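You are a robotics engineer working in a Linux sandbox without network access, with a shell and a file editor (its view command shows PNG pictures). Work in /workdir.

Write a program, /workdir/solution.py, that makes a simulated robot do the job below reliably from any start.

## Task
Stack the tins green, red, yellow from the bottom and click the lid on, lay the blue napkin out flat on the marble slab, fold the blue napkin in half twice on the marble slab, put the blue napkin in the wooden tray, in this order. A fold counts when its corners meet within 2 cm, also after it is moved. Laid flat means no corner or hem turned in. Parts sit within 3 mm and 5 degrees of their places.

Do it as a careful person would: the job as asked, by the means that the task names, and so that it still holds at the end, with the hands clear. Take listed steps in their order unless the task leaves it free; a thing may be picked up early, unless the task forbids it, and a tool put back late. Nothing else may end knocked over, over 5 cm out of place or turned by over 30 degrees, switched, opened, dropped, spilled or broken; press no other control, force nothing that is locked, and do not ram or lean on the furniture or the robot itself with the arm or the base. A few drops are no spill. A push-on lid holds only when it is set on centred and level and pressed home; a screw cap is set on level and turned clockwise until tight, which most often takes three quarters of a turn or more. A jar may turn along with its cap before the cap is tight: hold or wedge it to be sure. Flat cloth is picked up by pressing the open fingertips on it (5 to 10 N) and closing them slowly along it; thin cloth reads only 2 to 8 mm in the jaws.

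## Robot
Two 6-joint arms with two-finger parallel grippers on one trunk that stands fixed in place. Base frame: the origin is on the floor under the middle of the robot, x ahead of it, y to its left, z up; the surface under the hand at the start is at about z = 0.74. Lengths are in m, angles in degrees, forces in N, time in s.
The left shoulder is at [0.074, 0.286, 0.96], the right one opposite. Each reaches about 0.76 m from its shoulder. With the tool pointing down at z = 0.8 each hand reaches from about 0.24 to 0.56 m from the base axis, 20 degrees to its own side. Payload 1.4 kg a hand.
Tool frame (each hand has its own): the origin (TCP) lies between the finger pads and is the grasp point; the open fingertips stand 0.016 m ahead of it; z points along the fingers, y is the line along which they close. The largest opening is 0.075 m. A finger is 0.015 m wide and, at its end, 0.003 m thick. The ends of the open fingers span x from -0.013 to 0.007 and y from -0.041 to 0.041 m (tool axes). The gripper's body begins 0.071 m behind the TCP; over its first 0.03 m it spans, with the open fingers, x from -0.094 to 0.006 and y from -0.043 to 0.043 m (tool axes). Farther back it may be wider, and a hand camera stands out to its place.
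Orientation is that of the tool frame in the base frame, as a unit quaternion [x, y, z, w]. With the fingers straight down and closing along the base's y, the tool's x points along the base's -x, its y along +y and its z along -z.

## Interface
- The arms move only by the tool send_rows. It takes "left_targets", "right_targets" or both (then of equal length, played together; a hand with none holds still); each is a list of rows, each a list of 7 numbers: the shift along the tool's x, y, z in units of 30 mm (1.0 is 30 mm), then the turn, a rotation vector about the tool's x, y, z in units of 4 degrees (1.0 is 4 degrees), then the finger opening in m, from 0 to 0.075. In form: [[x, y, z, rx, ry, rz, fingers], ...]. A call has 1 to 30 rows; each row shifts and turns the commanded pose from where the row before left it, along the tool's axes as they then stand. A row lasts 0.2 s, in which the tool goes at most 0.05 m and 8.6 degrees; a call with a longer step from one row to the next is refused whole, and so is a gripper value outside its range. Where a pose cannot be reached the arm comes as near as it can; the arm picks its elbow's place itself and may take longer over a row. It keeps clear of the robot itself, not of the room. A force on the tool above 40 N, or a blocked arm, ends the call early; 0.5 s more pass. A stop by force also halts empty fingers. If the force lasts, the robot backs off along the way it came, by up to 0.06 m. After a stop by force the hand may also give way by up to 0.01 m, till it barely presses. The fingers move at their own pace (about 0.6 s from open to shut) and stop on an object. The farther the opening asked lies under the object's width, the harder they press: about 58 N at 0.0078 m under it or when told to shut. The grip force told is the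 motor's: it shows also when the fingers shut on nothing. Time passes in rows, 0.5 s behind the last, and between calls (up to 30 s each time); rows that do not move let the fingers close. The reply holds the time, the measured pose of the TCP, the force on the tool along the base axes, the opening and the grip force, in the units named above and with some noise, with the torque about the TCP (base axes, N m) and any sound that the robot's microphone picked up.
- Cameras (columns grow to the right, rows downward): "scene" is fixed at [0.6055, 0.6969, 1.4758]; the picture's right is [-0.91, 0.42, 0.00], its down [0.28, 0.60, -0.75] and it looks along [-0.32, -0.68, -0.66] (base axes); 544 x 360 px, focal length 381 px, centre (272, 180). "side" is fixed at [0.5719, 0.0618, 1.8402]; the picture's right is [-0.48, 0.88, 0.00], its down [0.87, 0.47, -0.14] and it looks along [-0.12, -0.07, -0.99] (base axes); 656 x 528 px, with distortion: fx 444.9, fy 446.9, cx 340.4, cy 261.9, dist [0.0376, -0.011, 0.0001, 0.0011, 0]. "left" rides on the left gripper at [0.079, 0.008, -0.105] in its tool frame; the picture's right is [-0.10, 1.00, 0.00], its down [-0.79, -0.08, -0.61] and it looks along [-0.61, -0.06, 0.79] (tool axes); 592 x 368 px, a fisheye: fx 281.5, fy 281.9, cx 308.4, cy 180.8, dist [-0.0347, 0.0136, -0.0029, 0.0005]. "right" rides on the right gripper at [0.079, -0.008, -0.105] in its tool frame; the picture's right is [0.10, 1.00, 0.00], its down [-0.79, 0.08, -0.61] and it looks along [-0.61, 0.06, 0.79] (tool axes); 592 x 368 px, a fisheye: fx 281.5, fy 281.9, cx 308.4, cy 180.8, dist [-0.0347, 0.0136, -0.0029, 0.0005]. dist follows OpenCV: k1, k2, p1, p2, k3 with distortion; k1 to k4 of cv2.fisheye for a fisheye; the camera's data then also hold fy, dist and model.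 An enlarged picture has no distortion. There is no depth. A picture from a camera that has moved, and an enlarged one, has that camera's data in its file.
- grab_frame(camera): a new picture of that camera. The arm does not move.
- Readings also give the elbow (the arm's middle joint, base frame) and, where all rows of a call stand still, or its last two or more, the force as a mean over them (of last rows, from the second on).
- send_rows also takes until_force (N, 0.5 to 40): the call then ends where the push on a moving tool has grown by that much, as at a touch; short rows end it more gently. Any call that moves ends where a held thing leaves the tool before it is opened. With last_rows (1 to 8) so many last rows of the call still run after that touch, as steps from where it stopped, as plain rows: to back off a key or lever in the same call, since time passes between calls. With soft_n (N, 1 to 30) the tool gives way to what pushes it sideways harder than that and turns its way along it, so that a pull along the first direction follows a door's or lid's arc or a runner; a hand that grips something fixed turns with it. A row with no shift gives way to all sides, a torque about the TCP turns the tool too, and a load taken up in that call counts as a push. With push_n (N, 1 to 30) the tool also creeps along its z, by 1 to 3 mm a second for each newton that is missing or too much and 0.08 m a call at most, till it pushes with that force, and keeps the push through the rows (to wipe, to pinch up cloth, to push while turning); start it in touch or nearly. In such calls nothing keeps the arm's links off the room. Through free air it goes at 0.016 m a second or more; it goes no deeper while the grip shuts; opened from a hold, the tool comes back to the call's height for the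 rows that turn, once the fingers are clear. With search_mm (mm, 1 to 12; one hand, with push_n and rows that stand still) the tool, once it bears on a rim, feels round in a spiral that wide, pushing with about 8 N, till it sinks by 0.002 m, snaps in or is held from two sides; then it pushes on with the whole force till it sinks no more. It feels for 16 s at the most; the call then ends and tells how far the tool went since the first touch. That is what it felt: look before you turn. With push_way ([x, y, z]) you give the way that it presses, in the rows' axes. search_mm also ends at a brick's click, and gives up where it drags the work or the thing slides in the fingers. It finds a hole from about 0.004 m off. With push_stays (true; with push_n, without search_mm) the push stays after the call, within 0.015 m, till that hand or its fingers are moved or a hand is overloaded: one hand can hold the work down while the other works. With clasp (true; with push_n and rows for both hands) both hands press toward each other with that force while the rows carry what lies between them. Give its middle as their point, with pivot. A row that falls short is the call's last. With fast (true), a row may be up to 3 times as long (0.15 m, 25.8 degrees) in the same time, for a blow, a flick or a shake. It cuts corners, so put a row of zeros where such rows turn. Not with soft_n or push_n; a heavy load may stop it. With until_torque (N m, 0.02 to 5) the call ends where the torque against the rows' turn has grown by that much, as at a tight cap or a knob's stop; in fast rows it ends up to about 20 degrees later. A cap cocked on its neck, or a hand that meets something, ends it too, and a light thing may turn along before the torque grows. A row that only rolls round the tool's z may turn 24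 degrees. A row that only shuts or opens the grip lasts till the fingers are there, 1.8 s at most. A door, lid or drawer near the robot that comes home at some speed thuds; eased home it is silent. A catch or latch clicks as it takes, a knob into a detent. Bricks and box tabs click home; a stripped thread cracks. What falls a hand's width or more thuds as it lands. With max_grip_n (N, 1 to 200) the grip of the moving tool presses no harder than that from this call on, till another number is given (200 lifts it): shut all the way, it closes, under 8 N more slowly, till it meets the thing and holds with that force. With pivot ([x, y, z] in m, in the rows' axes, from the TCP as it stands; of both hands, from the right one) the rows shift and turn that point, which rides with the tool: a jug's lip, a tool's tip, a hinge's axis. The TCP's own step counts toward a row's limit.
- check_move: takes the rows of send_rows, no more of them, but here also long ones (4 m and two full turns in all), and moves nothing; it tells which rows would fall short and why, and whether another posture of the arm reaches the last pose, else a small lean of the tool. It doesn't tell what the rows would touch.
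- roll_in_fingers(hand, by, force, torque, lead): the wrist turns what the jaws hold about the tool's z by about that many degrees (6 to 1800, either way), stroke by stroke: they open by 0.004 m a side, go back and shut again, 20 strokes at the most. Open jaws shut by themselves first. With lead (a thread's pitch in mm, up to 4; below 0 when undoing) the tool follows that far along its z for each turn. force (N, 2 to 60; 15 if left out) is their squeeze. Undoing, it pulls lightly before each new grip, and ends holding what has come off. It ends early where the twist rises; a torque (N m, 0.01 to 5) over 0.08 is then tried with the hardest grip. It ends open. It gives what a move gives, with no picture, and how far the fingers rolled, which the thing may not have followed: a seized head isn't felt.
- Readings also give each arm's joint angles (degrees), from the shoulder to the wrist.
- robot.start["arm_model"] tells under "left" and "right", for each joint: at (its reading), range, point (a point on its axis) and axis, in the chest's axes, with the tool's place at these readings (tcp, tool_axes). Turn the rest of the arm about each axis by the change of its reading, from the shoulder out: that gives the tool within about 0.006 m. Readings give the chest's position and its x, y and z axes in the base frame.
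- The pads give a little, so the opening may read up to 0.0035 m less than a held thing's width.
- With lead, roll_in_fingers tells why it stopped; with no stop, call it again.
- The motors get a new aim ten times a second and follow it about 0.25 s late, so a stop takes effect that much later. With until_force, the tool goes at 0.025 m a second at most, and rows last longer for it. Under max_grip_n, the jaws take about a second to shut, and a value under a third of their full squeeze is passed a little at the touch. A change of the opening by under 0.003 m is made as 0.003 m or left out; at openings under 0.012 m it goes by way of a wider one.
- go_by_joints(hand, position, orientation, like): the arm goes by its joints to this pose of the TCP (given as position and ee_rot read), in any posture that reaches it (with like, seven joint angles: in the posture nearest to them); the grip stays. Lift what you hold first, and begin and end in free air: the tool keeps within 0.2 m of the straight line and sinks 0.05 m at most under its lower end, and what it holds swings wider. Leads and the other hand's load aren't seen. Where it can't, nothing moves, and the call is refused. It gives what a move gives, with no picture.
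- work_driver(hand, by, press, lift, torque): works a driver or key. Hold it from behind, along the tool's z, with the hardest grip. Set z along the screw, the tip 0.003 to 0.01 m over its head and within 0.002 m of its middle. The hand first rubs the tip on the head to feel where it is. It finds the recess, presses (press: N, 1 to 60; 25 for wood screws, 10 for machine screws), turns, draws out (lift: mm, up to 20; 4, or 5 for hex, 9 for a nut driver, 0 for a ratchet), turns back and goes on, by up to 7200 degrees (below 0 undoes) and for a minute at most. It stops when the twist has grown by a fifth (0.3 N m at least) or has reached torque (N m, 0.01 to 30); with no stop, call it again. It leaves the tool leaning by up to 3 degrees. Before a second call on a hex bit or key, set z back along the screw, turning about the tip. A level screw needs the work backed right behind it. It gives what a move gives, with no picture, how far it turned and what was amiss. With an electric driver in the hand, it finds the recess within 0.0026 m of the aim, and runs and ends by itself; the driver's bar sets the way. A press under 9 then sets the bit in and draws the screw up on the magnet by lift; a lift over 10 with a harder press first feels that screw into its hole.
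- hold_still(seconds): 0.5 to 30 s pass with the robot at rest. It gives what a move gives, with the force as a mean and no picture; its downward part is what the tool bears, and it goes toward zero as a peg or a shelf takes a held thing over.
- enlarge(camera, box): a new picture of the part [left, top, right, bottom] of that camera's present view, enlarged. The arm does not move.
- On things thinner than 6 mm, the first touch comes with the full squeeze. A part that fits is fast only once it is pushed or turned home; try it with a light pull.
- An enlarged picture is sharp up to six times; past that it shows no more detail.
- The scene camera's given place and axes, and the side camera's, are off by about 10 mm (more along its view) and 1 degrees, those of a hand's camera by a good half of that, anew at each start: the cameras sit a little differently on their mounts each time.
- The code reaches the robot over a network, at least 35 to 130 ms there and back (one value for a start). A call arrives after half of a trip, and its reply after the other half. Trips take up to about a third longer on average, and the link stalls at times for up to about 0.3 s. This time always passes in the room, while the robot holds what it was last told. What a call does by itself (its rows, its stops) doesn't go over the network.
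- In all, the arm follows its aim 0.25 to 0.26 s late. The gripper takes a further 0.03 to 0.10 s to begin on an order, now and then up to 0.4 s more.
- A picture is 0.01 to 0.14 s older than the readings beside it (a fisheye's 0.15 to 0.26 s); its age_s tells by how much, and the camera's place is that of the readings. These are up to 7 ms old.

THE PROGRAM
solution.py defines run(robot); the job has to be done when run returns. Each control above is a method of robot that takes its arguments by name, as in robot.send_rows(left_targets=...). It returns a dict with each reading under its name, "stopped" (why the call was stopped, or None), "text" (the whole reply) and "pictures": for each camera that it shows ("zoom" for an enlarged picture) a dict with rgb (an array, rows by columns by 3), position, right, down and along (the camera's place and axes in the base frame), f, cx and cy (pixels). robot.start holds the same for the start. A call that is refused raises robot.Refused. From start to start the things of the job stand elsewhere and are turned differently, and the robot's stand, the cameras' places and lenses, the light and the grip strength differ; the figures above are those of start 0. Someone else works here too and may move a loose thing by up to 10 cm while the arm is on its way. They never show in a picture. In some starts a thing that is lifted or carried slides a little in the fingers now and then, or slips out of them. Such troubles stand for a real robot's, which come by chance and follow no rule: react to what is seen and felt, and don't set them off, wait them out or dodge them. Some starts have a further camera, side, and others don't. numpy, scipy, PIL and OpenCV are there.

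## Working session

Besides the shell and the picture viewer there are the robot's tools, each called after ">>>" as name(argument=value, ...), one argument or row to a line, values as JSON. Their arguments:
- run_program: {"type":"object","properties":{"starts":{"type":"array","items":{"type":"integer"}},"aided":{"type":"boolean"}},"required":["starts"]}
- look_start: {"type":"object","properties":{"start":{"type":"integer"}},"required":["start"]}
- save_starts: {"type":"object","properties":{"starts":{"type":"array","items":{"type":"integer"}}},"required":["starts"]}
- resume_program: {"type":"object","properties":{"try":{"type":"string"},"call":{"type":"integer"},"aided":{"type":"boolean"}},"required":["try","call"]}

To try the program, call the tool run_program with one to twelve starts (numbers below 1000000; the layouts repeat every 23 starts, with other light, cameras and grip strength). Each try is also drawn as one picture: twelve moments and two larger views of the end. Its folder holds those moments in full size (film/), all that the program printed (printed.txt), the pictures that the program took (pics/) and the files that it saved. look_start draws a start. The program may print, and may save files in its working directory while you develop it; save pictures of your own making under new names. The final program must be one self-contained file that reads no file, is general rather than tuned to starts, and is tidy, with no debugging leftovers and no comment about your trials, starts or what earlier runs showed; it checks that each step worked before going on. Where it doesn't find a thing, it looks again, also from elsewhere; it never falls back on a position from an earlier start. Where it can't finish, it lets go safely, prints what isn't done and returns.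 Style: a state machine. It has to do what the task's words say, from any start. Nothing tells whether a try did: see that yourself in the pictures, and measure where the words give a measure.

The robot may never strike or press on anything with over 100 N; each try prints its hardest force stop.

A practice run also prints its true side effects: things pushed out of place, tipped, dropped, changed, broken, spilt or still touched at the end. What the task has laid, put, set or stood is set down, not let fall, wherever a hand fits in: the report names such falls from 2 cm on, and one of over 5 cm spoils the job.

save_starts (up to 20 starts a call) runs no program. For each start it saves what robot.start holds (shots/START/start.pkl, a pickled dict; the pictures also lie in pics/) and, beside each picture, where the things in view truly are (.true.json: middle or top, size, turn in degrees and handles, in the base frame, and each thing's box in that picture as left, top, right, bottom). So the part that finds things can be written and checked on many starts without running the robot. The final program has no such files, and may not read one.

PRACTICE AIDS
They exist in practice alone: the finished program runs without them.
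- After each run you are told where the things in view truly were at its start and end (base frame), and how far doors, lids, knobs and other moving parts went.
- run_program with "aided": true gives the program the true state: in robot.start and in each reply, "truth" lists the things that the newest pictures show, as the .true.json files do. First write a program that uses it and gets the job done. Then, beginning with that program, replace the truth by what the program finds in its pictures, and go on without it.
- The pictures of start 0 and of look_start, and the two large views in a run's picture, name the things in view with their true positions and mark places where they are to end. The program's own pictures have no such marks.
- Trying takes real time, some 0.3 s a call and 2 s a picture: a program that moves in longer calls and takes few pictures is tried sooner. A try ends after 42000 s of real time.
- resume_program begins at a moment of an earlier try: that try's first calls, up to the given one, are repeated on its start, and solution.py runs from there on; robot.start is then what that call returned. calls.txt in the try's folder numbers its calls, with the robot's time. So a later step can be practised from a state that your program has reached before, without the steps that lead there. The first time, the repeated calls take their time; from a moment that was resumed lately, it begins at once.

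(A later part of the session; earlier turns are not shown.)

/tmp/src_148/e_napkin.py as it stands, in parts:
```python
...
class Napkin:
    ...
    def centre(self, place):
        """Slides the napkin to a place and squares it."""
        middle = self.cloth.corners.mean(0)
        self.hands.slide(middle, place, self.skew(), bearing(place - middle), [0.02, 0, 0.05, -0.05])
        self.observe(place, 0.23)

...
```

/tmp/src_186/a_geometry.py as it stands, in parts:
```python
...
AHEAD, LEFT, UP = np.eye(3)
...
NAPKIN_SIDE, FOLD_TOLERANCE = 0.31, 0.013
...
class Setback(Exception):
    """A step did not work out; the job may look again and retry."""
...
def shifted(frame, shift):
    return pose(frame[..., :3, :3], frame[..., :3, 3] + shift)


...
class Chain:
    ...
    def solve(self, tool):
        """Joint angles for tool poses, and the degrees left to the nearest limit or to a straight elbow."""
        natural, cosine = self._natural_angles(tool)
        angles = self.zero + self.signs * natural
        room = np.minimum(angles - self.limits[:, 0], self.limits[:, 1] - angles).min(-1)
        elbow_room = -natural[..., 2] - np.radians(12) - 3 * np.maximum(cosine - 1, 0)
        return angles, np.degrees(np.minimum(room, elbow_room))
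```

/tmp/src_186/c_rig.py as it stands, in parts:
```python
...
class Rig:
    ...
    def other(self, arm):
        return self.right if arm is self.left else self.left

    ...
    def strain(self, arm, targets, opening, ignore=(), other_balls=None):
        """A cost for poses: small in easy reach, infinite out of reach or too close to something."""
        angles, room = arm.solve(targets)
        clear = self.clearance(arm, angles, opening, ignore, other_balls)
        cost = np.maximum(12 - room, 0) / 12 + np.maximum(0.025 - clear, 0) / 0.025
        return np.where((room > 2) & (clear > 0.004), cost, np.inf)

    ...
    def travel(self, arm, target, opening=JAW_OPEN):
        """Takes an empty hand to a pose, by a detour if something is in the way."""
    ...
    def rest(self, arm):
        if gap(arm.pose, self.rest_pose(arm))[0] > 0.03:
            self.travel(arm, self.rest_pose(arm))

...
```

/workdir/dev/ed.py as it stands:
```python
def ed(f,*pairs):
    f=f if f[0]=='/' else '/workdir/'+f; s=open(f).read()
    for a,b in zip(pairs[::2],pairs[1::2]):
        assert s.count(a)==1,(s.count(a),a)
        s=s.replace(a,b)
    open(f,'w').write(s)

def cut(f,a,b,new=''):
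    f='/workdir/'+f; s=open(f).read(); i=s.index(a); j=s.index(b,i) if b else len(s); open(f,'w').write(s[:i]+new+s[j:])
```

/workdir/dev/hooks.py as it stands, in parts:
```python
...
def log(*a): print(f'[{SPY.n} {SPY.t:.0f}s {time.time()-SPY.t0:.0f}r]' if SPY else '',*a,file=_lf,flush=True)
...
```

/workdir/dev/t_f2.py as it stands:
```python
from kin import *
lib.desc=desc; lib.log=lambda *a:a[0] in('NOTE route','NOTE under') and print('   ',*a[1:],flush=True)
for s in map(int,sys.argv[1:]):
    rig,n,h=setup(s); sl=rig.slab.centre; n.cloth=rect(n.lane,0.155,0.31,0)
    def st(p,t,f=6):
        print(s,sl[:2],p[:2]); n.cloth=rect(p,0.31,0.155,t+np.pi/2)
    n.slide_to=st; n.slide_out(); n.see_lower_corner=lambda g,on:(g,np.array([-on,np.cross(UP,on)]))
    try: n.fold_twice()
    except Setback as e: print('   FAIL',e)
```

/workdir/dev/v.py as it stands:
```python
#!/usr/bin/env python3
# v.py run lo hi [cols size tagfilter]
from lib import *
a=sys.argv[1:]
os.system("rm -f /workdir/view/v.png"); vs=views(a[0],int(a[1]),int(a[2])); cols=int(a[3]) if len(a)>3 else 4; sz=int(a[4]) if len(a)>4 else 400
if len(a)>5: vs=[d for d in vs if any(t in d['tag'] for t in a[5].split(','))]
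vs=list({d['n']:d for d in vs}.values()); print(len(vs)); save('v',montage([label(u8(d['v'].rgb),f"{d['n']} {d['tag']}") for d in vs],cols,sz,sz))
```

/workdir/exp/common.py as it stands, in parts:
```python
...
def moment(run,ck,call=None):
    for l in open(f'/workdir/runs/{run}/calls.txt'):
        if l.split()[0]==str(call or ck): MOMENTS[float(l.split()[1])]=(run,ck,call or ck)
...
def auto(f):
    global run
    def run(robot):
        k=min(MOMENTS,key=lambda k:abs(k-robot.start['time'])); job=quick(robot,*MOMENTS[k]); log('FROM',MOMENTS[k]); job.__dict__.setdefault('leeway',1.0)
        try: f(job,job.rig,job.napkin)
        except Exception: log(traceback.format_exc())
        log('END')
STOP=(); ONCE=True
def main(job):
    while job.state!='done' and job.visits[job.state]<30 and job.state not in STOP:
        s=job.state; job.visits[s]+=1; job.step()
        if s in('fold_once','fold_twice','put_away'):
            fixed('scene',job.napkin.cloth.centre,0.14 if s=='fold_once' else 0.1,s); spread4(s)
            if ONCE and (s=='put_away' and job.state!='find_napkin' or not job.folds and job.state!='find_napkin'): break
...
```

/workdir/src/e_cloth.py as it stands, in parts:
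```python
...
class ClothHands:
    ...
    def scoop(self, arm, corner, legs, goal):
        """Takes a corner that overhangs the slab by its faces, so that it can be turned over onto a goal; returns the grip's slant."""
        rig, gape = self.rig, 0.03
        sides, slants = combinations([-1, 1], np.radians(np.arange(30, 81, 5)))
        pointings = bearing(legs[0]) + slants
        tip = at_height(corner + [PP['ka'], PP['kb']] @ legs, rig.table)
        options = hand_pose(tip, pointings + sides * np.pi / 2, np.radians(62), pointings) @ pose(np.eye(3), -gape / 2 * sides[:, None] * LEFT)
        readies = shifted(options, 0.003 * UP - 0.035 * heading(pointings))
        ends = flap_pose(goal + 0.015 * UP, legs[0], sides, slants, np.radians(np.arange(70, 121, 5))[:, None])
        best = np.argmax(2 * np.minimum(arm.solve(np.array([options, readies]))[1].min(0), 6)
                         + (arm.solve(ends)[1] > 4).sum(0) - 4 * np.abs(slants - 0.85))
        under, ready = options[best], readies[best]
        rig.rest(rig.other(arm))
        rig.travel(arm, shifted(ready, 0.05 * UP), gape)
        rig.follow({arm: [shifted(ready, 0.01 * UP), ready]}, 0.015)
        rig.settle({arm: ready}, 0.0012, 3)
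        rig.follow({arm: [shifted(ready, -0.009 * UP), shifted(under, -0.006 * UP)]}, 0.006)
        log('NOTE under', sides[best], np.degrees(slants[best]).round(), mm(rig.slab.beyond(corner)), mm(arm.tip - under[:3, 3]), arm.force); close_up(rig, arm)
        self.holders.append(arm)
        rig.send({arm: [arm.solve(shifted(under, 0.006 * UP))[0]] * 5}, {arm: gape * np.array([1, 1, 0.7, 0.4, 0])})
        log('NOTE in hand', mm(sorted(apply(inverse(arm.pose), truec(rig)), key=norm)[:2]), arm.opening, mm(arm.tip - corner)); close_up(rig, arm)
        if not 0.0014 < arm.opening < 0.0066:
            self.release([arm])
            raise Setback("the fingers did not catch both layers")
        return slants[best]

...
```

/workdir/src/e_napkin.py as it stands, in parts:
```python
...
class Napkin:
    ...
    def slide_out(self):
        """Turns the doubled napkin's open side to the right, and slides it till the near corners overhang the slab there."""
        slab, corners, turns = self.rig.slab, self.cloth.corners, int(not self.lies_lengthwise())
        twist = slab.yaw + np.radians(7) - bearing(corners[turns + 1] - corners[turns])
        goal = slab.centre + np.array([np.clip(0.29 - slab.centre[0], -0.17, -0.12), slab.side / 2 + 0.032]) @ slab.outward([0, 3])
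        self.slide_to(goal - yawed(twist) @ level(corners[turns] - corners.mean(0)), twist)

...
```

```bash
cd /workdir/dev && grep -v -E "NAP|SHAPE" ../runs/189*/log.txt | cut -c1-220 ; python3 v.py 189 340 999 4 330
```

```text
12:49:26
[329 457s 0r] FROM ('140_start15', 329, 329)
[335 466s 8r]   seen search 2 share 0.51 hem [0.32] open 0.49
[335 466s 8r] STATE -> slide_out
[347 485s 44r]   seen slide_to 1 share 0.51 hem [0.156] open 0.49
[347 485s 44r] STATE -> fold_twice
[350 494s 49r]   REPLY send_rows None ["right hand out of reach, approached as far as the arm can: row 1 (row 1: the arm would meet the robot's body; short by 0.009 m and 0.0 degrees)"] [-39.7, -11.1, 0.0, 99.6, 68.0, 89
[352 495s 50r]   REPLY send_rows None ["right hand out of reach, approached as far as the arm can: row 1 (row 1: the arm would meet the robot's body; short by 0.008 m and 1.0 degrees)"] [-39.7, -11.1, 0.0, 99.6, 68.0, 89
[354 497s 51r]   REPLY send_rows None ["right hand out of reach, approached as far as the arm can: row 1 (row 1: the arm would meet the robot's body; short by 0.006 m and 1.0 degrees)"] [-39.7, -11.1, 0.0, 99.6, 68.0, 89
[356 498s 51r]   REPLY send_rows None ["right hand out of reach, approached as far as the arm can: row 1 (row 1: the arm would meet the robot's body; short by 0.003 m and 0.0 degrees)"] [-39.7, -11.1, 0.0, 99.6, 68.0, 89
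[358 500s 53r]   REPLY send_rows None ["right hand out of reach, approached as far as the arm can: row 1 (row 1: the arm would meet the robot's body; short by 0.005 m and 0.0 degrees)"] [-39.7, -11.1, 0.0, 99.6, 68.0, 89
[359 501s 53r] NOTE under 1 55.0 27 [-8, -18, 55] [-0.6  0.2 -0.9]
[362 503s 55r]   REPLY send_rows None ["right hand out of reach, approached as far as the arm can: row 2 (row 2: the arm would meet the robot's body; short by 0.026 m and 1.0 degrees)"] [-39.7, -11.1, 0.0, 99.6, 68.0, 89
[363 504s 56r] NOTE in hand [[-9, 46, 8], [-6, 48, 3]] 0.0301 [13, 12, 35]
[365 505s 57r]   release at [30.1]
[367 508s 59r] SETBACK fold_twice Setback('the fingers did not catch both layers') ['fold_twice', 'fold_twice', 'scoop']
[367 508s 59r] STATE -> find_napkin
[369 508s 60r] SPREAD fold_twice [7, 6] [[604, 130, 0], [601, 124, 0], [297, 75, -9], [297, 81, -9]] top 12
[373 519s 66r]   seen search 1 share 0.5 hem [0.147] open 0.49
[373 519s 66r] STATE -> slide_out
[383 533s 91r]   seen slide_to 1 share 0.51 hem [0.155] open 0.49
[383 533s 91r] STATE -> fold_twice
[385 543s 96r]   REPLY send_rows None ["right hand out of reach, approached as far as the arm can: row 25 (row 25: the arm would meet the robot's body; short by 0.014 m and 3.0 degrees)"] [-39.8, -11.8, 0.0, 100.2, 67.7,
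[387 544s 97r]   REPLY send_rows None ["right hand out of reach, approached as far as the arm can: row 1 (row 1: the arm would meet the robot's body; short by 0.01 m and 1.0 degrees)"] [-39.8, -11.8, 0.0, 100.2, 67.7, 89
[389 546s 98r]   REPLY send_rows None ["right hand out of reach, approached as far as the arm can: row 1 (row 1: the arm would meet the robot's body; short by 0.013 m and 2.0 degrees)"] [-39.8, -11.8, 0.0, 100.2, 67.7, 8
[391 548s 99r]   REPLY send_rows None ["right hand out of reach, approached as far as the arm can: row 1 (row 1: the arm would meet the robot's body; short by 0.015 m and 3.0 degrees)"] [-39.8, -11.8, 0.0, 100.2, 67.7, 8
[393 549s 100r]   REPLY send_rows None ["right hand out of reach, approached as far as the arm can: row 1 (row 1: the arm would meet the robot's body; short by 0.017 m and 3.0 degrees)"] [-39.8, -11.8, 0.0, 100.2, 67.7, 
[395 551s 100r]   REPLY send_rows None ["right hand out of reach, approached as far as the arm can: row 1 (row 1: the arm would meet the robot's body; short by 0.006 m and 0.0 degrees)"] [-39.8, -11.8, 0.0, 100.2, 67.7, 
[396 551s 101r] NOTE under 1 55.0 31 [-3, -34, 51] [ 0.3 -0.8 -0.1]
[399 553s 103r]   REPLY send_rows None ["right hand out of reach, approached as far as the arm can: row 1 (row 1: the arm would meet the robot's body; short by 0.027 m and 1.0 degrees)"] [-39.8, -11.8, 0.0, 100.2, 67.7, 
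[400 554s 103r] NOTE in hand [[-16, 55, 30], [-18, 53, 35]] 0.0304 [13, -13, 54]
[402 555s 104r]   release at [30.4]
[404 559s 106r] SETBACK fold_twice Setback('the fingers did not catch both layers') ['fold_twice', 'fold_twice', 'scoop']
[404 559s 106r] STATE -> find_napkin
[405 559s 106r] SPREAD fold_twice [7, 6] [[601, 122, 1], [598, 116, 0], [291, 70, -9], [292, 76, -9]] top 12
[409 568s 112r]   seen search 1 share 0.5 hem [0.154] open 0.49
[409 568s 112r] STATE -> fold_twice
[411 577s 116r]   REPLY send_rows None ["right hand out of reach, approached as far as the arm can: row 25 (row 25: the arm would meet the robot's body; short by 0.016 m and 3.0 degrees)"] [-40.3, -11.7, 0.0, 100.5, 68.1
[413 578s 117r]   REPLY send_rows None ["right hand out of reach, approached as far as the arm can: row 1 (row 1: the arm would meet the robot's body; short by 0.01 m and 1.0 degrees)"] [-40.3, -11.7, 0.0, 100.5, 68.1, 8
[415 580s 118r]   REPLY send_rows None ["right hand out of reach, approached as far as the arm can: row 1 (row 1: the arm would meet the robot's body; short by 0.014 m and 3.0 degrees)"] [-40.3, -11.7, 0.0, 100.5, 68.1, 
[417 582s 119r]   REPLY send_rows None ["right hand out of reach, approached as far as the arm can: row 1 (row 1: the arm would meet the robot's body; short by 0.017 m and 3.0 degrees)"] [-40.3, -11.7, 0.0, 100.5, 68.1, 
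[419 583s 120r]   REPLY send_rows None ["right hand out of reach, approached as far as the arm can: row 1 (row 1: the arm would meet the robot's body; short by 0.017 m and 3.0 degrees)"] [-40.3, -11.7, 0.0, 100.5, 68.1, 
[421 585s 121r]   REPLY send_rows None ["right hand out of reach, approached as far as the arm can: row 1 (row 1: the arm would meet the robot's body; short by 0.006 m and 0.0 degrees)"] [-40.3, -11.7, 0.0, 100.5, 68.1, 
[422 585s 121r] NOTE under 1 55.0 30 [-2, -39, 49] [ 0.  -0.4 -0.2]
[425 587s 123r]   REPLY send_rows None ["right hand out of reach, approached as far as the arm can: row 1 (row 1: the arm would meet the robot's body; short by 0.026 m and 2.0 degrees)"] [-40.3, -11.7, 0.0, 100.5, 68.1, 
[426 588s 123r] NOTE in hand [[-19, 51, 33], [-21, 48, 38]] 0.0301 [15, -19, 51]
[428 589s 125r]   release at [30.1]
[430 593s 127r] SETBACK fold_twice Setback('the fingers did not catch both layers') ['fold_twice', 'fold_twice', 'scoop']
[430 593s 127r] STATE -> find_napkin
[431 593s 127r] SPREAD fold_twice [7, 6] [[601, 122, 1], [598, 116, 0], [291, 70, -9], [292, 76, -9]] top 12
[435 603s 133r]   seen search 1 share 0.5 hem [0.154] open 0.49
[435 603s 133r] STATE -> fold_twice
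[437 611s 137r]   REPLY send_rows None ["right hand out of reach, approached as far as the arm can: row 25 (row 25: the arm would meet the robot's body; short by 0.014 m and 3.0 degrees)"] [-39.7, -12.0, 0.0, 100.7, 67.8
[439 613s 138r]   REPLY send_rows None ["right hand out of reach, approached as far as the arm can: row 1 (row 1: the arm would meet the robot's body; short by 0.01 m and 1.0 degrees)"] [-39.7, -12.0, 0.0, 100.7, 67.8, 8
[441 614s 139r]   REPLY send_rows None ["right hand out of reach, approached as far as the arm can: row 1 (row 1: the arm would meet the robot's body; short by 0.013 m and 3.0 degrees)"] [-39.7, -12.0, 0.0, 100.7, 67.8, 
[443 616s 140r]   REPLY send_rows None ["right hand out of reach, approached as far as the arm can: row 1 (row 1: the arm would meet the robot's body; short by 0.011 m and 2.0 degrees)"] [-39.7, -12.0, 0.0, 100.7, 67.8, 
[445 618s 141r]   REPLY send_rows None ["right hand out of reach, approached as far as the arm can: row 1 (row 1: the arm would meet the robot's body; short by 0.016 m and 3.0 degrees)"] [-39.7, -12.0, 0.0, 100.7, 67.8, 
[447 619s 142r]   REPLY send_rows None ["right hand out of reach, approached as far as the arm can: row 1 (row 1: the arm would meet the robot's body; short by 0.006 m and 0.0 degrees)"] [-39.7, -12.0, 0.0, 100.7, 67.8, 
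[448 620s 142r] NOTE under 1 55.0 30 [-3, -32, 52] [-0.4  0.3  0.5]
[451 622s 144r]   REPLY send_rows None ["right hand out of reach, approached as far as the arm can: row 1 (row 1: the arm would meet the robot's body; short by 0.026 m and 1.0 degrees)"] [-39.7, -12.0, 0.0, 100.7, 67.8, 
[452 623s 144r] NOTE in hand [[-14, 58, 28], [-16, 55, 33]] 0.0304 [13, -11, 55]
[454 624s 146r]   release at [30.4]
[456 627s 148r] SETBACK fold_twice Setback('the fingers did not catch both layers') ['fold_twice', 'fold_twice', 'scoop']
[456 627s 148r] STATE -> find_napkin
[457 627s 148r] SPREAD fold_twice [7, 6] [[601, 122, 1], [598, 116, 0], [291, 70, -9], [292, 76, -9]] top 12
[461 636s 154r]   seen search 1 share 0.5 hem [0.151] open 0.49
[461 636s 154r] STATE -> fold_twice
[463 644s 159r]   REPLY send_rows None ["right hand out of reach, approached as far as the arm can: row 25 (row 25: the arm would meet the robot's body; short by 0.017 m and 4.0 degrees)"] [-39.5, -12.0, 0.0, 100.1, 67.9
[465 646s 160r]   REPLY send_rows None ["right hand out of reach, approached as far as the arm can: row 1 (row 1: the arm would meet the robot's body; short by 0.005 m and 1.0 degrees)"] [-39.5, -12.0, 0.0, 100.1, 67.9, 
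[467 648s 161r]   REPLY send_rows None ["right hand out of reach, approached as far as the arm can: row 1 (row 1: the arm would meet the robot's body; short by 0.014 m and 3.0 degrees)"] [-39.5, -12.0, 0.0, 100.1, 67.9, 
[469 649s 162r]   REPLY send_rows None ["right hand out of reach, approached as far as the arm can: row 1 (row 1: the arm would meet the robot's body; short by 0.016 m and 3.0 degrees)"] [-39.5, -12.0, 0.0, 100.1, 67.9, 
[471 651s 163r]   REPLY send_rows None ["right hand out of reach, approached as far as the arm can: row 1 (row 1: the arm would meet the robot's body; short by 0.017 m and 3.0 degrees)"] [-39.5, -12.0, 0.0, 100.1, 67.9, 
[473 652s 164r]   REPLY send_rows None ["right hand out of reach, approached as far as the arm can: row 1 (row 1: the arm would meet the robot's body; short by 0.006 m and 0.0 degrees)"] [-39.5, -12.0, 0.0, 100.1, 67.9, 
[474 653s 165r] NOTE under 1 55.0 28 [-1, -36, 50] [ 0.1 -1.   0.4]
[477 655s 166r]   REPLY send_rows None ["right hand out of reach, approached as far as the arm can: row 1 (row 1: the arm would meet the robot's body; short by 0.027 m and 2.0 degrees)"] [-39.5, -12.0, 0.0, 100.1, 67.9, 
[478 656s 167r] NOTE in hand [[-16, 56, 29], [-18, 53, 34]] 0.0301 [15, -15, 53]
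[480 657s 168r]   release at [30.1]
[482 661s 171r] SETBACK fold_twice Setback('the fingers did not catch both layers') ['fold_twice', 'fold_twice', 'scoop']
[482 661s 171r] STATE -> find_napkin
[483 661s 171r] SPREAD fold_twice [7, 6] [[601, 122, 1], [598, 116, 0], [291, 70, -9], [292, 76, -9]] top 12
[490 680s 185r]   seen search 2 share 0.52 hem [0.159] open 0.49
[490 680s 185r] STATE -> fold_twice
[492 688s 189r]   REPLY send_rows None ["right hand out of reach, approached as far as the arm can: row 25 (row 25: the arm would meet the robot's body; short by 0.014 m and 3.0 degrees)"] [-40.0, -11.9, 0.0, 100.5, 68.0
[494 689s 190r]   REPLY send_rows None ["right hand out of reach, approached as far as the arm can: row 1 (row 1: the arm would meet the robot's body; short by 0.009 m and 1.0 degrees)"] [-40.0, -11.9, 0.0, 100.5, 68.0, 
[496 691s 191r]   REPLY send_rows None ["right hand out of reach, approached as far as the arm can: row 1 (row 1: the arm would meet the robot's body; short by 0.015 m and 3.0 degrees)"] [-40.0, -11.9, 0.0, 100.5, 68.0, 
[498 692s 192r]   REPLY send_rows None ["right hand out of reach, approached as far as the arm can: row 1 (row 1: the arm would meet the robot's body; short by 0.014 m and 3.0 degrees)"] [-40.0, -11.9, 0.0, 100.5, 68.0, 
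[500 694s 193r]   REPLY send_rows None ["right hand out of reach, approached as far as the arm can: row 1 (row 1: the arm would meet the robot's body; short by 0.016 m and 3.0 degrees)"] [-40.0, -11.9, 0.0, 100.5, 68.0, 
[502 696s 195r]   REPLY send_rows None ["right hand out of reach, approached as far as the arm can: row 1 (row 1: the arm would meet the robot's body; short by 0.005 m and 0.0 degrees)"] [-40.0, -11.9, 0.0, 100.5, 68.0, 
[503 696s 195r] NOTE under 1 55.0 32 [-3, -37, 49] [ 0.1 -0.3  0.1]
[506 698s 197r]   REPLY send_rows None ["right hand out of reach, approached as far as the arm can: row 1 (row 1: the arm would meet the robot's body; short by 0.026 m and 2.0 degrees)"] [-40.0, -11.9, 0.0, 100.5, 68.0, 
[507 699s 197r] NOTE in hand [[-18, 52, 33], [-20, 49, 38]] 0.0304 [13, -16, 52]
[509 700s 199r]   release at [30.4]
[511 704s 201r] SETBACK fold_twice Setback('the fingers did not catch both layers') ['fold_twice', 'fold_twice', 'scoop']
[511 704s 201r] STATE -> find_napkin
[512 704s 201r] SPREAD fold_twice [7, 6] [[601, 122, 1], [598, 116, 0], [291, 70, -9], [292, 76, -9]] top 12
[516 714s 208r]   seen search 1 share 0.49 hem [0.146] open 0.49
[516 714s 208r] STATE -> slide_out
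[526 728s 229r]   seen slide_to 1 share 0.5 hem [0.153] open 0.49
[526 728s 229r] STATE -> fold_twice
[528 736s 234r]   REPLY send_rows None ["right hand out of reach, approached as far as the arm can: row 25 (row 25: the arm would meet the robot's body; short by 0.017 m and 4.0 degrees)"] [-39.8, -12.5, 0.0, 101.4, 67.3
[530 738s 235r]   REPLY send_rows None ["right hand out of reach, approached as far as the arm can: row 1 (row 1: the arm would meet the robot's body; short by 0.006 m and 1.0 degrees)"] [-39.8, -12.5, 0.0, 101.4, 67.3, 
[532 740s 236r]   REPLY send_rows None ["right hand out of reach, approached as far as the arm can: row 1 (row 1: the arm would meet the robot's body; short by 0.01 m and 2.0 degrees)"] [-39.8, -12.5, 0.0, 101.4, 67.3, 8
[534 741s 237r]   REPLY send_rows None ["right hand out of reach, approached as far as the arm can: row 1 (row 1: the arm would meet the robot's body; short by 0.013 m and 3.0 degrees)"] [-39.8, -12.5, 0.0, 101.4, 67.3, 
[536 743s 238r]   REPLY send_rows None ["right hand out of reach, approached as far as the arm can: row 1 (row 1: the arm would meet the robot's body; short by 0.013 m and 3.0 degrees)"] [-39.8, -12.5, 0.0, 101.4, 67.3, 
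[538 744s 239r]   REPLY send_rows None ["right hand out of reach, approached as far as the arm can: row 1 (row 1: the arm would meet the robot's body; short by 0.005 m and 0.0 degrees)"] [-39.8, -12.5, 0.0, 101.4, 67.3, 
[539 745s 239r] NOTE under 1 55.0 32 [-3, -30, 53] [ 0.3 -0.5  0.2]
[542 747s 241r]   REPLY send_rows None ["right hand out of reach, approached as far as the arm can: row 1 (row 1: the arm would meet the robot's body; short by 0.028 m and 1.0 degrees)"] [-39.8, -12.5, 0.0, 101.4, 67.3, 
[543 748s 242r] NOTE in hand [[-12, 60, 28], [-14, 57, 33]] 0.0301 [13, -9, 56]
[545 749s 243r]   release at [30.1]
[547 753s 245r] SETBACK fold_twice Setback('the fingers did not catch both layers') ['fold_twice', 'fold_twice', 'scoop']
[547 753s 245r] STATE -> find_napkin
[548 753s 245r] SPREAD fold_twice [7, 6] [[599, 119, 1], [596, 113, 0], [289, 68, -9], [290, 74, -9]] top 12
[552 762s 251r]   seen search 1 share 0.5 hem [0.153] open 0.49
[552 762s 251r] STATE -> fold_twice
[554 771s 256r]   REPLY send_rows None ["right hand out of reach, approached as far as the arm can: row 24 (row 24: the arm would meet the robot's body; short by 0.025 m and 5.0 degrees)"] [-40.1, -12.2, 0.0, 100.8, 67.9
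< truncated lines 116-308 >
...  seen search 1 share 0.5 hem [0.156] open 0.49
[893 1226s 573r] STATE -> fold_twice
[895 1234s 579r]   REPLY send_rows None ["right hand out of reach, approached as far as the arm can: row 24 (row 24: the arm would meet the robot's body; short by 0.024 m and 5.0 degrees)"] [-39.6, -12.0, 0.0, 100.5, 67.
[897 1236s 580r]   REPLY send_rows None ["right hand out of reach, approached as far as the arm can: row 1 (row 1: the arm would meet the robot's body; short by 0.006 m and 1.0 degrees)"] [-39.6, -12.0, 0.0, 100.5, 67.7,
[899 1237s 581r]   REPLY send_rows None ["right hand out of reach, approached as far as the arm can: row 1 (row 1: the arm would meet the robot's body; short by 0.008 m and 1.0 degrees)"] [-39.6, -12.0, 0.0, 100.5, 67.7,
[901 1239s 582r]   REPLY send_rows None ["right hand out of reach, approached as far as the arm can: row 1 (row 1: the arm would meet the robot's body; short by 0.014 m and 3.0 degrees)"] [-39.6, -12.0, 0.0, 100.5, 67.7,
[903 1240s 583r]   REPLY send_rows None ["right hand out of reach, approached as far as the arm can: row 1 (row 1: the arm would meet the robot's body; short by 0.015 m and 3.0 degrees)"] [-39.6, -12.0, 0.0, 100.5, 67.7,
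[905 1242s 584r]   REPLY send_rows None ["right hand out of reach, approached as far as the arm can: row 1 (row 1: the arm would meet the robot's body; short by 0.006 m and 0.0 degrees)"] [-39.6, -12.0, 0.0, 100.5, 67.7,
[906 1243s 585r] NOTE under 1 50.0 33 [-1, -33, 52] [ 0.2 -0.4 -0.3]
[909 1245s 587r]   REPLY send_rows None ["right hand out of reach, approached as far as the arm can: row 1 (row 1: the arm would meet the robot's body; short by 0.027 m and 2.0 degrees)"] [-39.6, -12.0, 0.0, 100.5, 67.7,
[910 1245s 587r]   REFUSED go_by_joints it found no way there; nothing moved
[910 1245s 587r] NOTE in hand [[-16, 58, 28], [-19, 55, 32]] 0.0301 [15, -12, 54]
[912 1246s 588r]   release at [30.1]
[914 1250s 591r] SETBACK fold_twice Setback('the fingers did not catch both layers') ['fold_twice', 'fold_twice', 'scoop']
[914 1250s 591r] STATE -> find_napkin
[915 1250s 591r] SPREAD fold_twice [7, 6] [[599, 119, 1], [596, 113, 0], [289, 68, -9], [290, 74, -9]] top 12
[919 1259s 598r]   seen search 1 share 0.51 hem [0.159] open 0.49
[919 1259s 598r] STATE -> fold_twice
[921 1267s 603r]   REPLY send_rows None ["right hand out of reach, approached as far as the arm can: row 24 (row 24: the arm would meet the robot's body; short by 0.02 m and 4.0 degrees)"] [-39.2, -11.7, 0.0, 100.2, 67.8
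[923 1268s 604r]   REPLY send_rows None ["right hand out of reach, approached as far as the arm can: row 1 (row 1: the arm would meet the robot's body; short by 0.007 m and 1.0 degrees)"] [-39.2, -11.7, 0.0, 100.2, 67.8,
[925 1270s 605r]   REPLY send_rows None ["right hand out of reach, approached as far as the arm can: row 1 (row 1: the arm would meet the robot's body; short by 0.01 m and 2.0 degrees)"] [-39.2, -11.7, 0.0, 100.2, 67.8, 
[927 1272s 606r]   REPLY send_rows None ["right hand out of reach, approached as far as the arm can: row 1 (row 1: the arm would meet the robot's body; short by 0.011 m and 2.0 degrees)"] [-39.2, -11.7, 0.0, 100.2, 67.8,
[929 1273s 607r]   REPLY send_rows None ["right hand out of reach, approached as far as the arm can: row 1 (row 1: the arm would meet the robot's body; short by 0.01 m and 2.0 degrees)"] [-39.2, -11.7, 0.0, 100.2, 67.8, 
[931 1275s 608r]   REPLY send_rows None ["right hand out of reach, approached as far as the arm can: row 1 (row 1: the arm would meet the robot's body; short by 0.005 m and 0.0 degrees)"] [-39.2, -11.7, 0.0, 100.2, 67.8,
[932 1276s 609r] NOTE under 1 50.0 35 [0, -29, 54] [ 1.   0.3 -0.4]
[935 1278s 610r]   REPLY send_rows None ["right hand out of reach, approached as far as the arm can: row 1 (row 1: the arm would meet the robot's body; short by 0.025 m and 1.0 degrees)"] [-39.2, -11.7, 0.0, 100.2, 67.8,
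[936 1278s 611r] NOTE in hand [[-16, 61, 26], [-18, 59, 31]] 0.0304 [16, -8, 57]
[938 1279s 612r]   release at [30.4]
[940 1283s 615r] SETBACK fold_twice Setback('the fingers did not catch both layers') ['fold_twice', 'fold_twice', 'scoop']
[940 1283s 615r] STATE -> find_napkin
[941 1283s 615r] SPREAD fold_twice [7, 6] [[599, 119, 1], [596, 113, 0], [289, 68, -9], [290, 74, -9]] top 12
[948 1302s 629r]   seen search 2 share 0.51 hem [0.157] open 0.49
[948 1302s 629r] STATE -> fold_twice
[950 1310s 634r]   REPLY send_rows None ["right hand out of reach, approached as far as the arm can: row 24 (row 24: the arm would meet the robot's body; short by 0.023 m and 5.0 degrees)"] [-39.5, -12.5, 0.0, 101.6, 67.
[952 1312s 635r]   REPLY send_rows None ["right hand out of reach, approached as far as the arm can: row 1 (row 1: the arm would meet the robot's body; short by 0.006 m and 1.0 degrees)"] [-39.5, -12.5, 0.0, 101.6, 67.3,
[954 1313s 636r]   REPLY send_rows None ["right hand out of reach, approached as far as the arm can: row 1 (row 1: the arm would meet the robot's body; short by 0.011 m and 2.0 degrees)"] [-39.5, -12.5, 0.0, 101.6, 67.3,
[956 1315s 637r]   REPLY send_rows None ["right hand out of reach, approached as far as the arm can: row 1 (row 1: the arm would meet the robot's body; short by 0.015 m and 3.0 degrees)"] [-39.5, -12.5, 0.0, 101.6, 67.3,
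[958 1316s 638r]   REPLY send_rows None ["right hand out of reach, approached as far as the arm can: row 1 (row 1: the arm would meet the robot's body; short by 0.015 m and 3.0 degrees)"] [-39.5, -12.5, 0.0, 101.6, 67.3,
[960 1318s 639r]   REPLY send_rows None ["right hand out of reach, approached as far as the arm can: row 1 (row 1: the arm would meet the robot's body; short by 0.006 m and 0.0 degrees)"] [-39.5, -12.5, 0.0, 101.6, 67.3,
[961 1319s 640r] NOTE under 1 50.0 34 [0, -34, 52] [-0.4  0.2 -0.3]
[964 1321s 642r]   REPLY send_rows None ["right hand out of reach, approached as far as the arm can: row 1 (row 1: the arm would meet the robot's body; short by 0.026 m and 2.0 degrees)"] [-39.5, -12.5, 0.0, 101.6, 67.3,
[965 1321s 642r] NOTE in hand [[-19, 58, 29], [-21, 55, 34]] 0.0304 [17, -14, 55]
[967 1322s 644r]   release at [30.4]
[969 1326s 646r] SETBACK fold_twice Setback('the fingers did not catch both layers') ['fold_twice', 'fold_twice', 'scoop']
[969 1326s 646r] STATE -> find_napkin
[970 1326s 646r] SPREAD fold_twice [7, 6] [[599, 119, 1], [596, 113, 0], [289, 68, -9], [290, 74, -9]] top 12
[974 1336s 654r]   seen search 1 share 0.5 hem [0.153] open 0.49
[974 1336s 654r] STATE -> fold_twice
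[976 1345s 660r]   REPLY send_rows None ["right hand out of reach, approached as far as the arm can: row 25 (row 25: the arm would meet the robot's body; short by 0.017 m and 4.0 degrees)"] [-39.4, -11.8, 0.0, 100.5, 68.
[978 1347s 662r]   REPLY send_rows None ["right hand out of reach, approached as far as the arm can: row 1 (row 1: the arm would meet the robot's body; short by 0.005 m and 1.0 degrees)"] [-39.4, -11.8, 0.0, 100.5, 68.0,
[980 1348s 663r]   REPLY send_rows None ["right hand out of reach, approached as far as the arm can: row 1 (row 1: the arm would meet the robot's body; short by 0.009 m and 2.0 degrees)"] [-39.4, -11.8, 0.0, 100.5, 68.0,
[982 1350s 664r]   REPLY send_rows None ["right hand out of reach, approached as far as the arm can: row 1 (row 1: the arm would meet the robot's body; short by 0.015 m and 3.0 degrees)"] [-39.4, -11.8, 0.0, 100.5, 68.0,
[984 1351s 665r]   REPLY send_rows None ["right hand out of reach, approached as far as the arm can: row 1 (row 1: the arm would meet the robot's body; short by 0.016 m and 3.0 degrees)"] [-39.4, -11.8, 0.0, 100.5, 68.0,
[986 1353s 667r]   REPLY send_rows None ["right hand out of reach, approached as far as the arm can: row 1 (row 1: the arm would meet the robot's body; short by 0.006 m and 0.0 degrees)"] [-39.4, -11.8, 0.0, 100.5, 68.0,
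[987 1354s 667r] NOTE under 1 55.0 31 [-1, -33, 52] [-0.2 -0.8  0.4]
[990 1356s 669r]   REPLY send_rows None ["right hand out of reach, approached as far as the arm can: row 1 (row 1: the arm would meet the robot's body; short by 0.028 m and 2.0 degrees)"] [-39.4, -11.8, 0.0, 100.5, 68.0,
[991 1356s 670r] NOTE in hand [[-16, 59, 27], [-18, 56, 32]] 0.0304 [15, -12, 55]
[993 1358s 672r]   release at [30.4]
[995 1361s 674r] SETBACK fold_twice Setback('the fingers did not catch both layers') ['fold_twice', 'fold_twice', 'scoop']
[995 1361s 674r] STATE -> find_napkin
[996 1361s 675r] SPREAD fold_twice [7, 6] [[599, 119, 1], [596, 113, 0], [289, 68, -9], [290, 74, -9]] top 12
[1000 1370s 683r]   seen search 1 share 0.51 hem [0.158] open 0.49
[1000 1370s 683r] STATE -> fold_twice
[1002 1379s 689r]   REPLY send_rows None ["right hand out of reach, approached as far as the arm can: row 24 (row 24: the arm would meet the robot's body; short by 0.024 m and 5.0 degrees)"] [-39.6, -11.7, 0.0, 99.9, 68.
[1004 1380s 690r]   REPLY send_rows None ["right hand out of reach, approached as far as the arm can: row 1 (row 1: the arm would meet the robot's body; short by 0.006 m and 1.0 degrees)"] [-39.6, -11.7, 0.0, 99.9, 68.3,
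[1006 1382s 691r]   REPLY send_rows None ["right hand out of reach, approached as far as the arm can: row 1 (row 1: the arm would meet the robot's body; short by 0.014 m and 3.0 degrees)"] [-39.6, -11.7, 0.0, 99.9, 68.3,
[1008 1383s 692r]   REPLY send_rows None ["right hand out of reach, approached as far as the arm can: row 1 (row 1: the arm would meet the robot's body; short by 0.016 m and 3.0 degrees)"] [-39.6, -11.7, 0.0, 99.9, 68.3,
[1010 1385s 693r]   REPLY send_rows None ["right hand out of reach, approached as far as the arm can: row 1 (row 1: the arm would meet the robot's body; short by 0.016 m and 3.0 degrees)"] [-39.6, -11.7, 0.0, 99.9, 68.3,
[1012 1386s 695r]   REPLY send_rows None ["right hand out of reach, approached as far as the arm can: row 1 (row 1: the arm would meet the robot's body; short by 0.006 m and 0.0 degrees)"] [-39.6, -11.7, 0.0, 99.9, 68.3,
[1013 1387s 695r] NOTE under 1 50.0 35 [2, -35, 51] [ 0.7 -0.2  0.3]
[1016 1389s 697r]   REPLY send_rows None ["right hand out of reach, approached as far as the arm can: row 1 (row 1: the arm would meet the robot's body; short by 0.027 m and 2.0 degrees)"] [-39.6, -11.7, 0.0, 99.9, 68.3,
[1017 1390s 698r] NOTE in hand [[-20, 57, 28], [-23, 55, 33]] 0.0301 [18, -14, 54]
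[1019 1391s 700r]   release at [30.1]
[1021 1395s 702r] SETBACK fold_twice Setback('the fingers did not catch both layers') ['fold_twice', 'fold_twice', 'scoop']
[1021 1395s 702r] STATE -> find_napkin
[1022 1395s 702r] SPREAD fold_twice [7, 6] [[599, 119, 1], [596, 113, 0], [289, 68, -9], [290, 74, -9]] top 12
[1029 1412s 715r]   seen search 2 share 0.5 hem [0.156] open 0.49
[1029 1412s 715r] STATE -> fold_twice
[1031 1420s 720r]   REPLY send_rows None ["right hand out of reach, approached as far as the arm can: row 24 (row 24: the arm would meet the robot's body; short by 0.025 m and 5.0 degrees)"] [-39.7, -12.2, 0.0, 100.6, 67
[1033 1422s 721r]   REPLY send_rows None ["right hand out of reach, approached as far as the arm can: row 1 (row 1: the arm would meet the robot's body; short by 0.007 m and 1.0 degrees)"] [-39.7, -12.2, 0.0, 100.6, 67.8
[1035 1423s 722r]   REPLY send_rows None ["right hand out of reach, approached as far as the arm can: row 1 (row 1: the arm would meet the robot's body; short by 0.01 m and 2.0 degrees)"] [-39.7, -12.2, 0.0, 100.6, 67.8,
[1037 1425s 723r]   REPLY send_rows None ["right hand out of reach, approached as far as the arm can: row 1 (row 1: the arm would meet the robot's body; short by 0.015 m and 3.0 degrees)"] [-39.7, -12.2, 0.0, 100.6, 67.8
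[1039 1426s 724r]   REPLY send_rows None ["right hand out of reach, approached as far as the arm can: row 1 (row 1: the arm would meet the robot's body; short by 0.015 m and 3.0 degrees)"] [-39.7, -12.2, 0.0, 100.6, 67.8
[1041 1428s 725r]   REPLY send_rows None ["right hand out of reach, approached as far as the arm can: row 1 (row 1: the arm would meet the robot's body; short by 0.005 m and 0.0 degrees)"] [-39.7, -12.2, 0.0, 100.6, 67.8
[1042 1429s 725r] NOTE under 1 50.0 35 [0, -33, 51] [-0.4  0.3 -0.1]
[1045 1431s 727r]   REPLY send_rows None ["right hand out of reach, approached as far as the arm can: row 1 (row 1: the arm would meet the robot's body; short by 0.028 m and 2.0 degrees)"] [-39.7, -12.2, 0.0, 100.6, 67.8
[1046 1432s 728r] NOTE in hand [[-18, 58, 28], [-21, 55, 33]] 0.0301 [16, -13, 54]
[1048 1433s 729r]   release at [30.1]
[1050 1436s 732r] SETBACK fold_twice Setback('the fingers did not catch both layers') ['fold_twice', 'fold_twice', 'scoop']
[1050 1436s 732r] STATE -> find_napkin
[1051 1436s 732r] SPREAD fold_twice [7, 6] [[599, 119, 1], [596, 113, 0], [289, 68, -9], [290, 74, -9]] top 12
[1055 1446s 740r]   seen search 1 share 0.5 hem [0.154] open 0.49
[1055 1446s 740r] STATE -> fold_twice
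[1057 1454s 745r]   REPLY send_rows None ["right hand out of reach, approached as far as the arm can: row 25 (row 25: the arm would meet the robot's body; short by 0.017 m and 4.0 degrees)"] [-39.4, -12.0, 0.0, 100.9, 68
[1059 1456s 746r]   REPLY send_rows None ["right hand out of reach, approached as far as the arm can: row 1 (row 1: the arm would meet the robot's body; short by 0.01 m and 1.0 degrees)"] [-39.4, -12.0, 0.0, 100.9, 68.1,
[1061 1457s 747r]   REPLY send_rows None ["right hand out of reach, approached as far as the arm can: row 1 (row 1: the arm would meet the robot's body; short by 0.009 m and 2.0 degrees)"] [-39.4, -12.0, 0.0, 100.9, 68.1
[1063 1459s 749r]   REPLY send_rows None ["right hand out of reach, approached as far as the arm can: row 1 (row 1: the arm would meet the robot's body; short by 0.016 m and 3.0 degrees)"] [-39.4, -12.0, 0.0, 100.9, 68.1
[1065 1460s 750r]   REPLY send_rows None ["right hand out of reach, approached as far as the arm can: row 1 (row 1: the arm would meet the robot's body; short by 0.015 m and 3.0 degrees)"] [-39.4, -12.0, 0.0, 100.9, 68.1
[1067 1462s 751r]   REPLY send_rows None ["right hand out of reach, approached as far as the arm can: row 1 (row 1: the arm would meet the robot's body; short by 0.006 m and 0.0 degrees)"] [-39.4, -12.0, 0.0, 100.9, 68.1
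[1068 1463s 751r] NOTE under 1 55.0 32 [-2, -32, 52] [0.8 0.3 0.3]
[1071 1465s 753r]   REPLY send_rows None ["right hand out of reach, approached as far as the arm can: row 1 (row 1: the arm would meet the robot's body; short by 0.027 m and 1.0 degrees)"] [-39.4, -12.0, 0.0, 100.9, 68.1
[1072 1466s 754r] NOTE in hand [[-14, 58, 29], [-17, 56, 34]] 0.0304 [14, -12, 55]
[1074 1467s 755r]   release at [30.4]
[1076 1470s 758r] SETBACK fold_twice Setback('the fingers did not catch both layers') ['fold_twice', 'fold_twice', 'scoop']
[1076 1470s 758r] STATE -> find_napkin
[1077 1470s 758r] SPREAD fold_twice [7, 6] [[599, 119, 1], [596, 113, 0], [289, 68, -9], [290, 74, -9]] top 12
[1077 1470s 758r] END
101
```

View /workdir/view/v.png

```text
read_image /workdir/view/v.png failed: ret.returncode=1, ret.stderr=b'convert: the picture is 1320x8580 pixels; each side may be at most 4096\n'
```

```bash
cd /workdir && grep -h -o "(row [0-9]*: [^;]*;" runs/1[0-8][0-8]*/log.txt | sed 's/row [0-9]*//' | sort | uniq -c | sort -rn | head -6 | cut -c1-150; cat > dev/l.sh <<'EOF'
#!/bin/bash
grep -h -v -E "NAP|SHAPE|FROM|^[0-9:]*$" /workdir/runs/$1*/log.txt | cut -c1-${3:-190} | head -${2:-24}
EOF
chmod +x dev/l.sh; cat > /tmp/e.py <<'EOF'
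import sys; sys.path.insert(0,'/workdir/dev')
from ed import *
cut('src/e_cloth.py','        best = np.argmax(2 *','        rig.travel(arm, shifted(ready','''        rig.rest(rig.other(arm))
        costs = (rig.strain(arm, shifted(np.array([options, readies]), 0.04 * UP), gape).sum(0)
                 - 0.3 * (arm.solve(ends)[1] > 4).sum(0) + 1.2 * np.abs(slants - 0.85))
        if np.isinf(costs.min()):
            raise Setback("the napkin's corner cannot be reached there")
        best = costs.argmin()
        under, ready = options[best], readies[best]
''')
ed('exp/common.py',"job.visits[job.state]<30 and","job.visits[job.state]<MAXV and","STOP=(); ONCE=True","STOP=(); ONCE=True; MAXV=3")
ed('dev/v.py',"vs=list({d['n']:d for d in vs}.values());","vs=list({d['n']:d for d in vs}.values())[-16:];")
EOF
python3 /tmp/e.py; cd dev; python3 t_f2.py 15 0 1 9 17 16 4 5 13 7 11 18 2>&1 | grep -v " > " | cut -c1-40 | paste - -
```

```text
      3 (: the arm can't take that pose from this posture;
      1 (: the arm would meet the robot's body;
15 [0.41 0.29] [0.4344 0.1688]	    1 75.0 32 [0, 0, -6] [ 0.4  0.3 -0.1
0 [ 0.46 -0.06] [ 0.4344 -0.1812]	    -1 80.0 32 [0, 0, -6] [ 0.  -0.9  0.
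1 [ 0.41 -0.01] [ 0.4344 -0.1312]	    -1 80.0 32 [0, 0, -6] [ 0.  -0.8  1.
9 [ 0.36 -0.06] [ 0.3844 -0.1812]	   FAIL the napkin's corner cannot be re
17 [ 0.51 -0.11] [ 0.4844 -0.2312]	    -1 50.0 32 [0, 0, -6] [-0.3  0.3  0.
16 [ 0.51 -0.01] [ 0.4844 -0.1312]	    -1 60.0 32 [0, 0, -6] [-0.3 -0.6 -0.
4 [0.36 0.14] [0.3844 0.0188]	   FAIL the napkin's corner cannot be re
5 [0.41 0.19] [0.4344 0.0688]	    -1 80.0 32 [0, 0, -6] [-0.1 -1.1  0.
13 [0.46 0.04] [ 0.4344 -0.0812]	    -1 80.0 32 [0, 0, -6] [-0.2 -1.3 -0.
7 [0.46 0.29] [0.4344 0.1688]	    1 75.0 32 [0, 0, -6] [-0.3 -0.2 -0.5
11 [0.36 0.24] [0.3844 0.1188]	   FAIL the napkin's corner cannot be re
18 [0.36 0.04] [ 0.3844 -0.0812]	   FAIL the napkin's corner cannot be re
```

```bash
cd /workdir && cat > /tmp/e.py <<'EOF'
import sys; sys.path.insert(0,'/workdir/dev')
from ed import *
ed('src/e_napkin.py','np.clip(0.29 - slab.centre[0], -0.17, -0.12)','max(0.345 - slab.centre[0], -0.17)')
EOF
python3 /tmp/e.py; cd dev; python3 t_f2.py 15 0 1 9 17 16 4 5 13 7 11 18 2>&1 | grep -v " > " | cut -c1-40 | paste - -; cd ..; cat > exp/k.py <<'EOF'
moment('189_start15',347); STOP=('line_up','draw_out','lay_flat'); FOLD_TOLERANCE=1; MAXV=2
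def f(job,rig,n): job.visits.clear(); job.state='slide_out'; main(job)
auto(f)
EOF
dev/x.sh exp/common.py exp/k.py
```

```text
15 [0.41 0.29] [0.4894 0.1688]	    1 70.0 32 [0, 0, -6] [ 0.4  0.3 -0.1
0 [ 0.46 -0.06] [ 0.4894 -0.1812]	    -1 55.0 32 [0, 0, -6] [ 0.  -0.9  0.
1 [ 0.41 -0.01] [ 0.4894 -0.1312]	    -1 50.0 32 [0, 0, -6] [ 0.  -0.8  1.
9 [ 0.36 -0.06] [ 0.4894 -0.1812]	    -1 55.0 32 [0, 0, -6] [ 0.4 -1.  -0.
17 [ 0.51 -0.11] [ 0.4894 -0.2312]	    -1 50.0 32 [0, 0, -6] [-0.3  0.3  0.
16 [ 0.51 -0.01] [ 0.4894 -0.1312]	    -1 55.0 32 [0, 0, -6] [-0.3 -0.6 -0.
4 [0.36 0.14] [0.4894 0.0188]	    -1 55.0 32 [0, 0, -6] [-0.1  0.3  0.
5 [0.41 0.19] [0.4894 0.0688]	    -1 55.0 32 [0, 0, -6] [-0.1 -1.1  0.
13 [0.46 0.04] [ 0.4894 -0.0812]	    -1 55.0 32 [0, 0, -6] [-0.2 -1.3 -0.
7 [0.46 0.29] [0.4894 0.1688]	    1 70.0 32 [0, 0, -6] [-0.3 -0.2 -0.5
11 [0.36 0.24] [0.4894 0.1188]	    1 65.0 32 [0, 0, -6] [ 0.1 -0.1  0.2
18 [0.36 0.04] [ 0.4894 -0.0812]	    -1 55.0 32 [0, 0, -6] [ 0.6  0.5 -0.
```

>>> resume_program(
  try="189_start15",
  call=347,
  aided=true,
)

```text
start 15: the program ran to its end; ended at 559 s after 49 calls; force stops 0; side effects: none; picture: runs/190_start15/film.png
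truly, at the start (base frame, m): green tiffin tin middle [0.295, 0.54, 0.763], turned -90.0 degrees; red tiffin tin middle [0.307, 0.056, 0.763], turned -113.0 degrees; yellow tiffin tin middle [0.277, 0.66, 0.763], turned 119.0 degrees; tiffin lid middle [0.272, -0.083, 0.754], turned 131.0 degrees; blue napkin middle [0.556, 0.024, 0.76], its own corners [[0.559, 0.053, 0.741], [0.631, -0.002, 0.742], [0.59, 0.061, 0.778], [0.464, 0.024, 0.741]], 21% lying open; marble slab top [0.41, 0.29, 0.75], turned -90.0 degrees; lunch tray top [0.468, 0.6, 0.745], turned -89.0 degrees; wooden tray middle [0.468, 0.6, 0.751], turned -89.0 degrees
truly, at the end (base frame, m): green tiffin tin middle [0.295, 0.54, 0.763], turned -90.0 degrees; red tiffin tin middle [0.295, 0.541, 0.803], turned -43.0 degrees; yellow tiffin tin middle [0.295, 0.542, 0.843], turned 121.0 degrees; tiffin lid middle [0.295, 0.542, 0.874], turned -148.0 degrees; blue napkin middle [0.385, 0.213, 0.755], its own corners [[0.463, 0.133, 0.751], [0.459, 0.128, 0.751], [0.467, 0.142, 0.769], [0.323, 0.286, 0.764]], 25% lying open; marble slab top [0.41, 0.29, 0.75], turned -90.0 degrees; lunch tray top [0.468, 0.6, 0.745], turned -89.0 degrees
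```

```bash
cd /workdir/dev && ./l.sh 190; python3 v.py 190 340 999 4 330
```

```text
[359 501s 29r]   seen slide_to 1 share 0.49 hem [0.154] open 0.49
[359 501s 29r] STATE -> fold_twice
[366 517s 43r] NOTE under 1 70.0 35 [6, 1, 1] [-1.8 -4.   4.4]
[369 520s 54r] NOTE in hand [[-18, -1, -6], [-15, 29, -10]] 0.0018 [20, 23, 12]
[377 530s 88r]   drawn [('left', 2.1, [17, -14, 2], 'yaw 48 z [ 0.05 -0.05 -1.  ]')]
[377 530s 88r] NOTE holds [[23, 127], [23, 21]]
[379 531s 93r] CK
[379 531s 93r] NOTE route l yaw 48 z [ 0.05 -0.05 -1.  ] > yaw 87 z [-0.24 -0.51 -0.82] yaw 91 z [-0.03 -0.75 -0.66] yaw 93 z [-0.08 -0.75 -0.66] room 16 r yaw 168 z [ 0.19  0.86 -0.47] > ya
[382 538s 123r] NOTE lower [3, -1, 0] [[-3, -1, 1], [1, 4, 1]] [179.  89.]
[384 538s 125r] NOTE route l yaw 93 z [-0.08 -0.75 -0.65] > yaw 91 z [-0.06 -0.75 -0.66] yaw 90 z [-0.07 -0.54 -0.84] yaw 90 z [-0.07 -0.54 -0.84] room 29 r yaw 80 z [ 0.04  0.85 -0.53] > ya
[386 541s 141r] REL down [[3, 5, 1], [0, 0, 1], [-16, 32, 35], [-136, 158, 14]] max3 209 max2 208 ref [461, 130] top 39
[386 541s 141r] NOTE tips [-17, 24, 21] [-22, 126, 19]
[386 541s 141r]   release at [2.1, 1.8]
[392 554s 158r]   seen fold_on 1 share 0.27 hem [0.165] open 0.25
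[392 554s 158r]   RESULT fold_twice 0.0
[395 559s 162r] STATE -> line_up
[396 559s 163r] SPREAD fold_twice [6, 21, 24] [[463, 133, 1], [459, 128, 1], [467, 142, 19], [323, 286, 14]] top 32
[396 559s 163r] END
10
```

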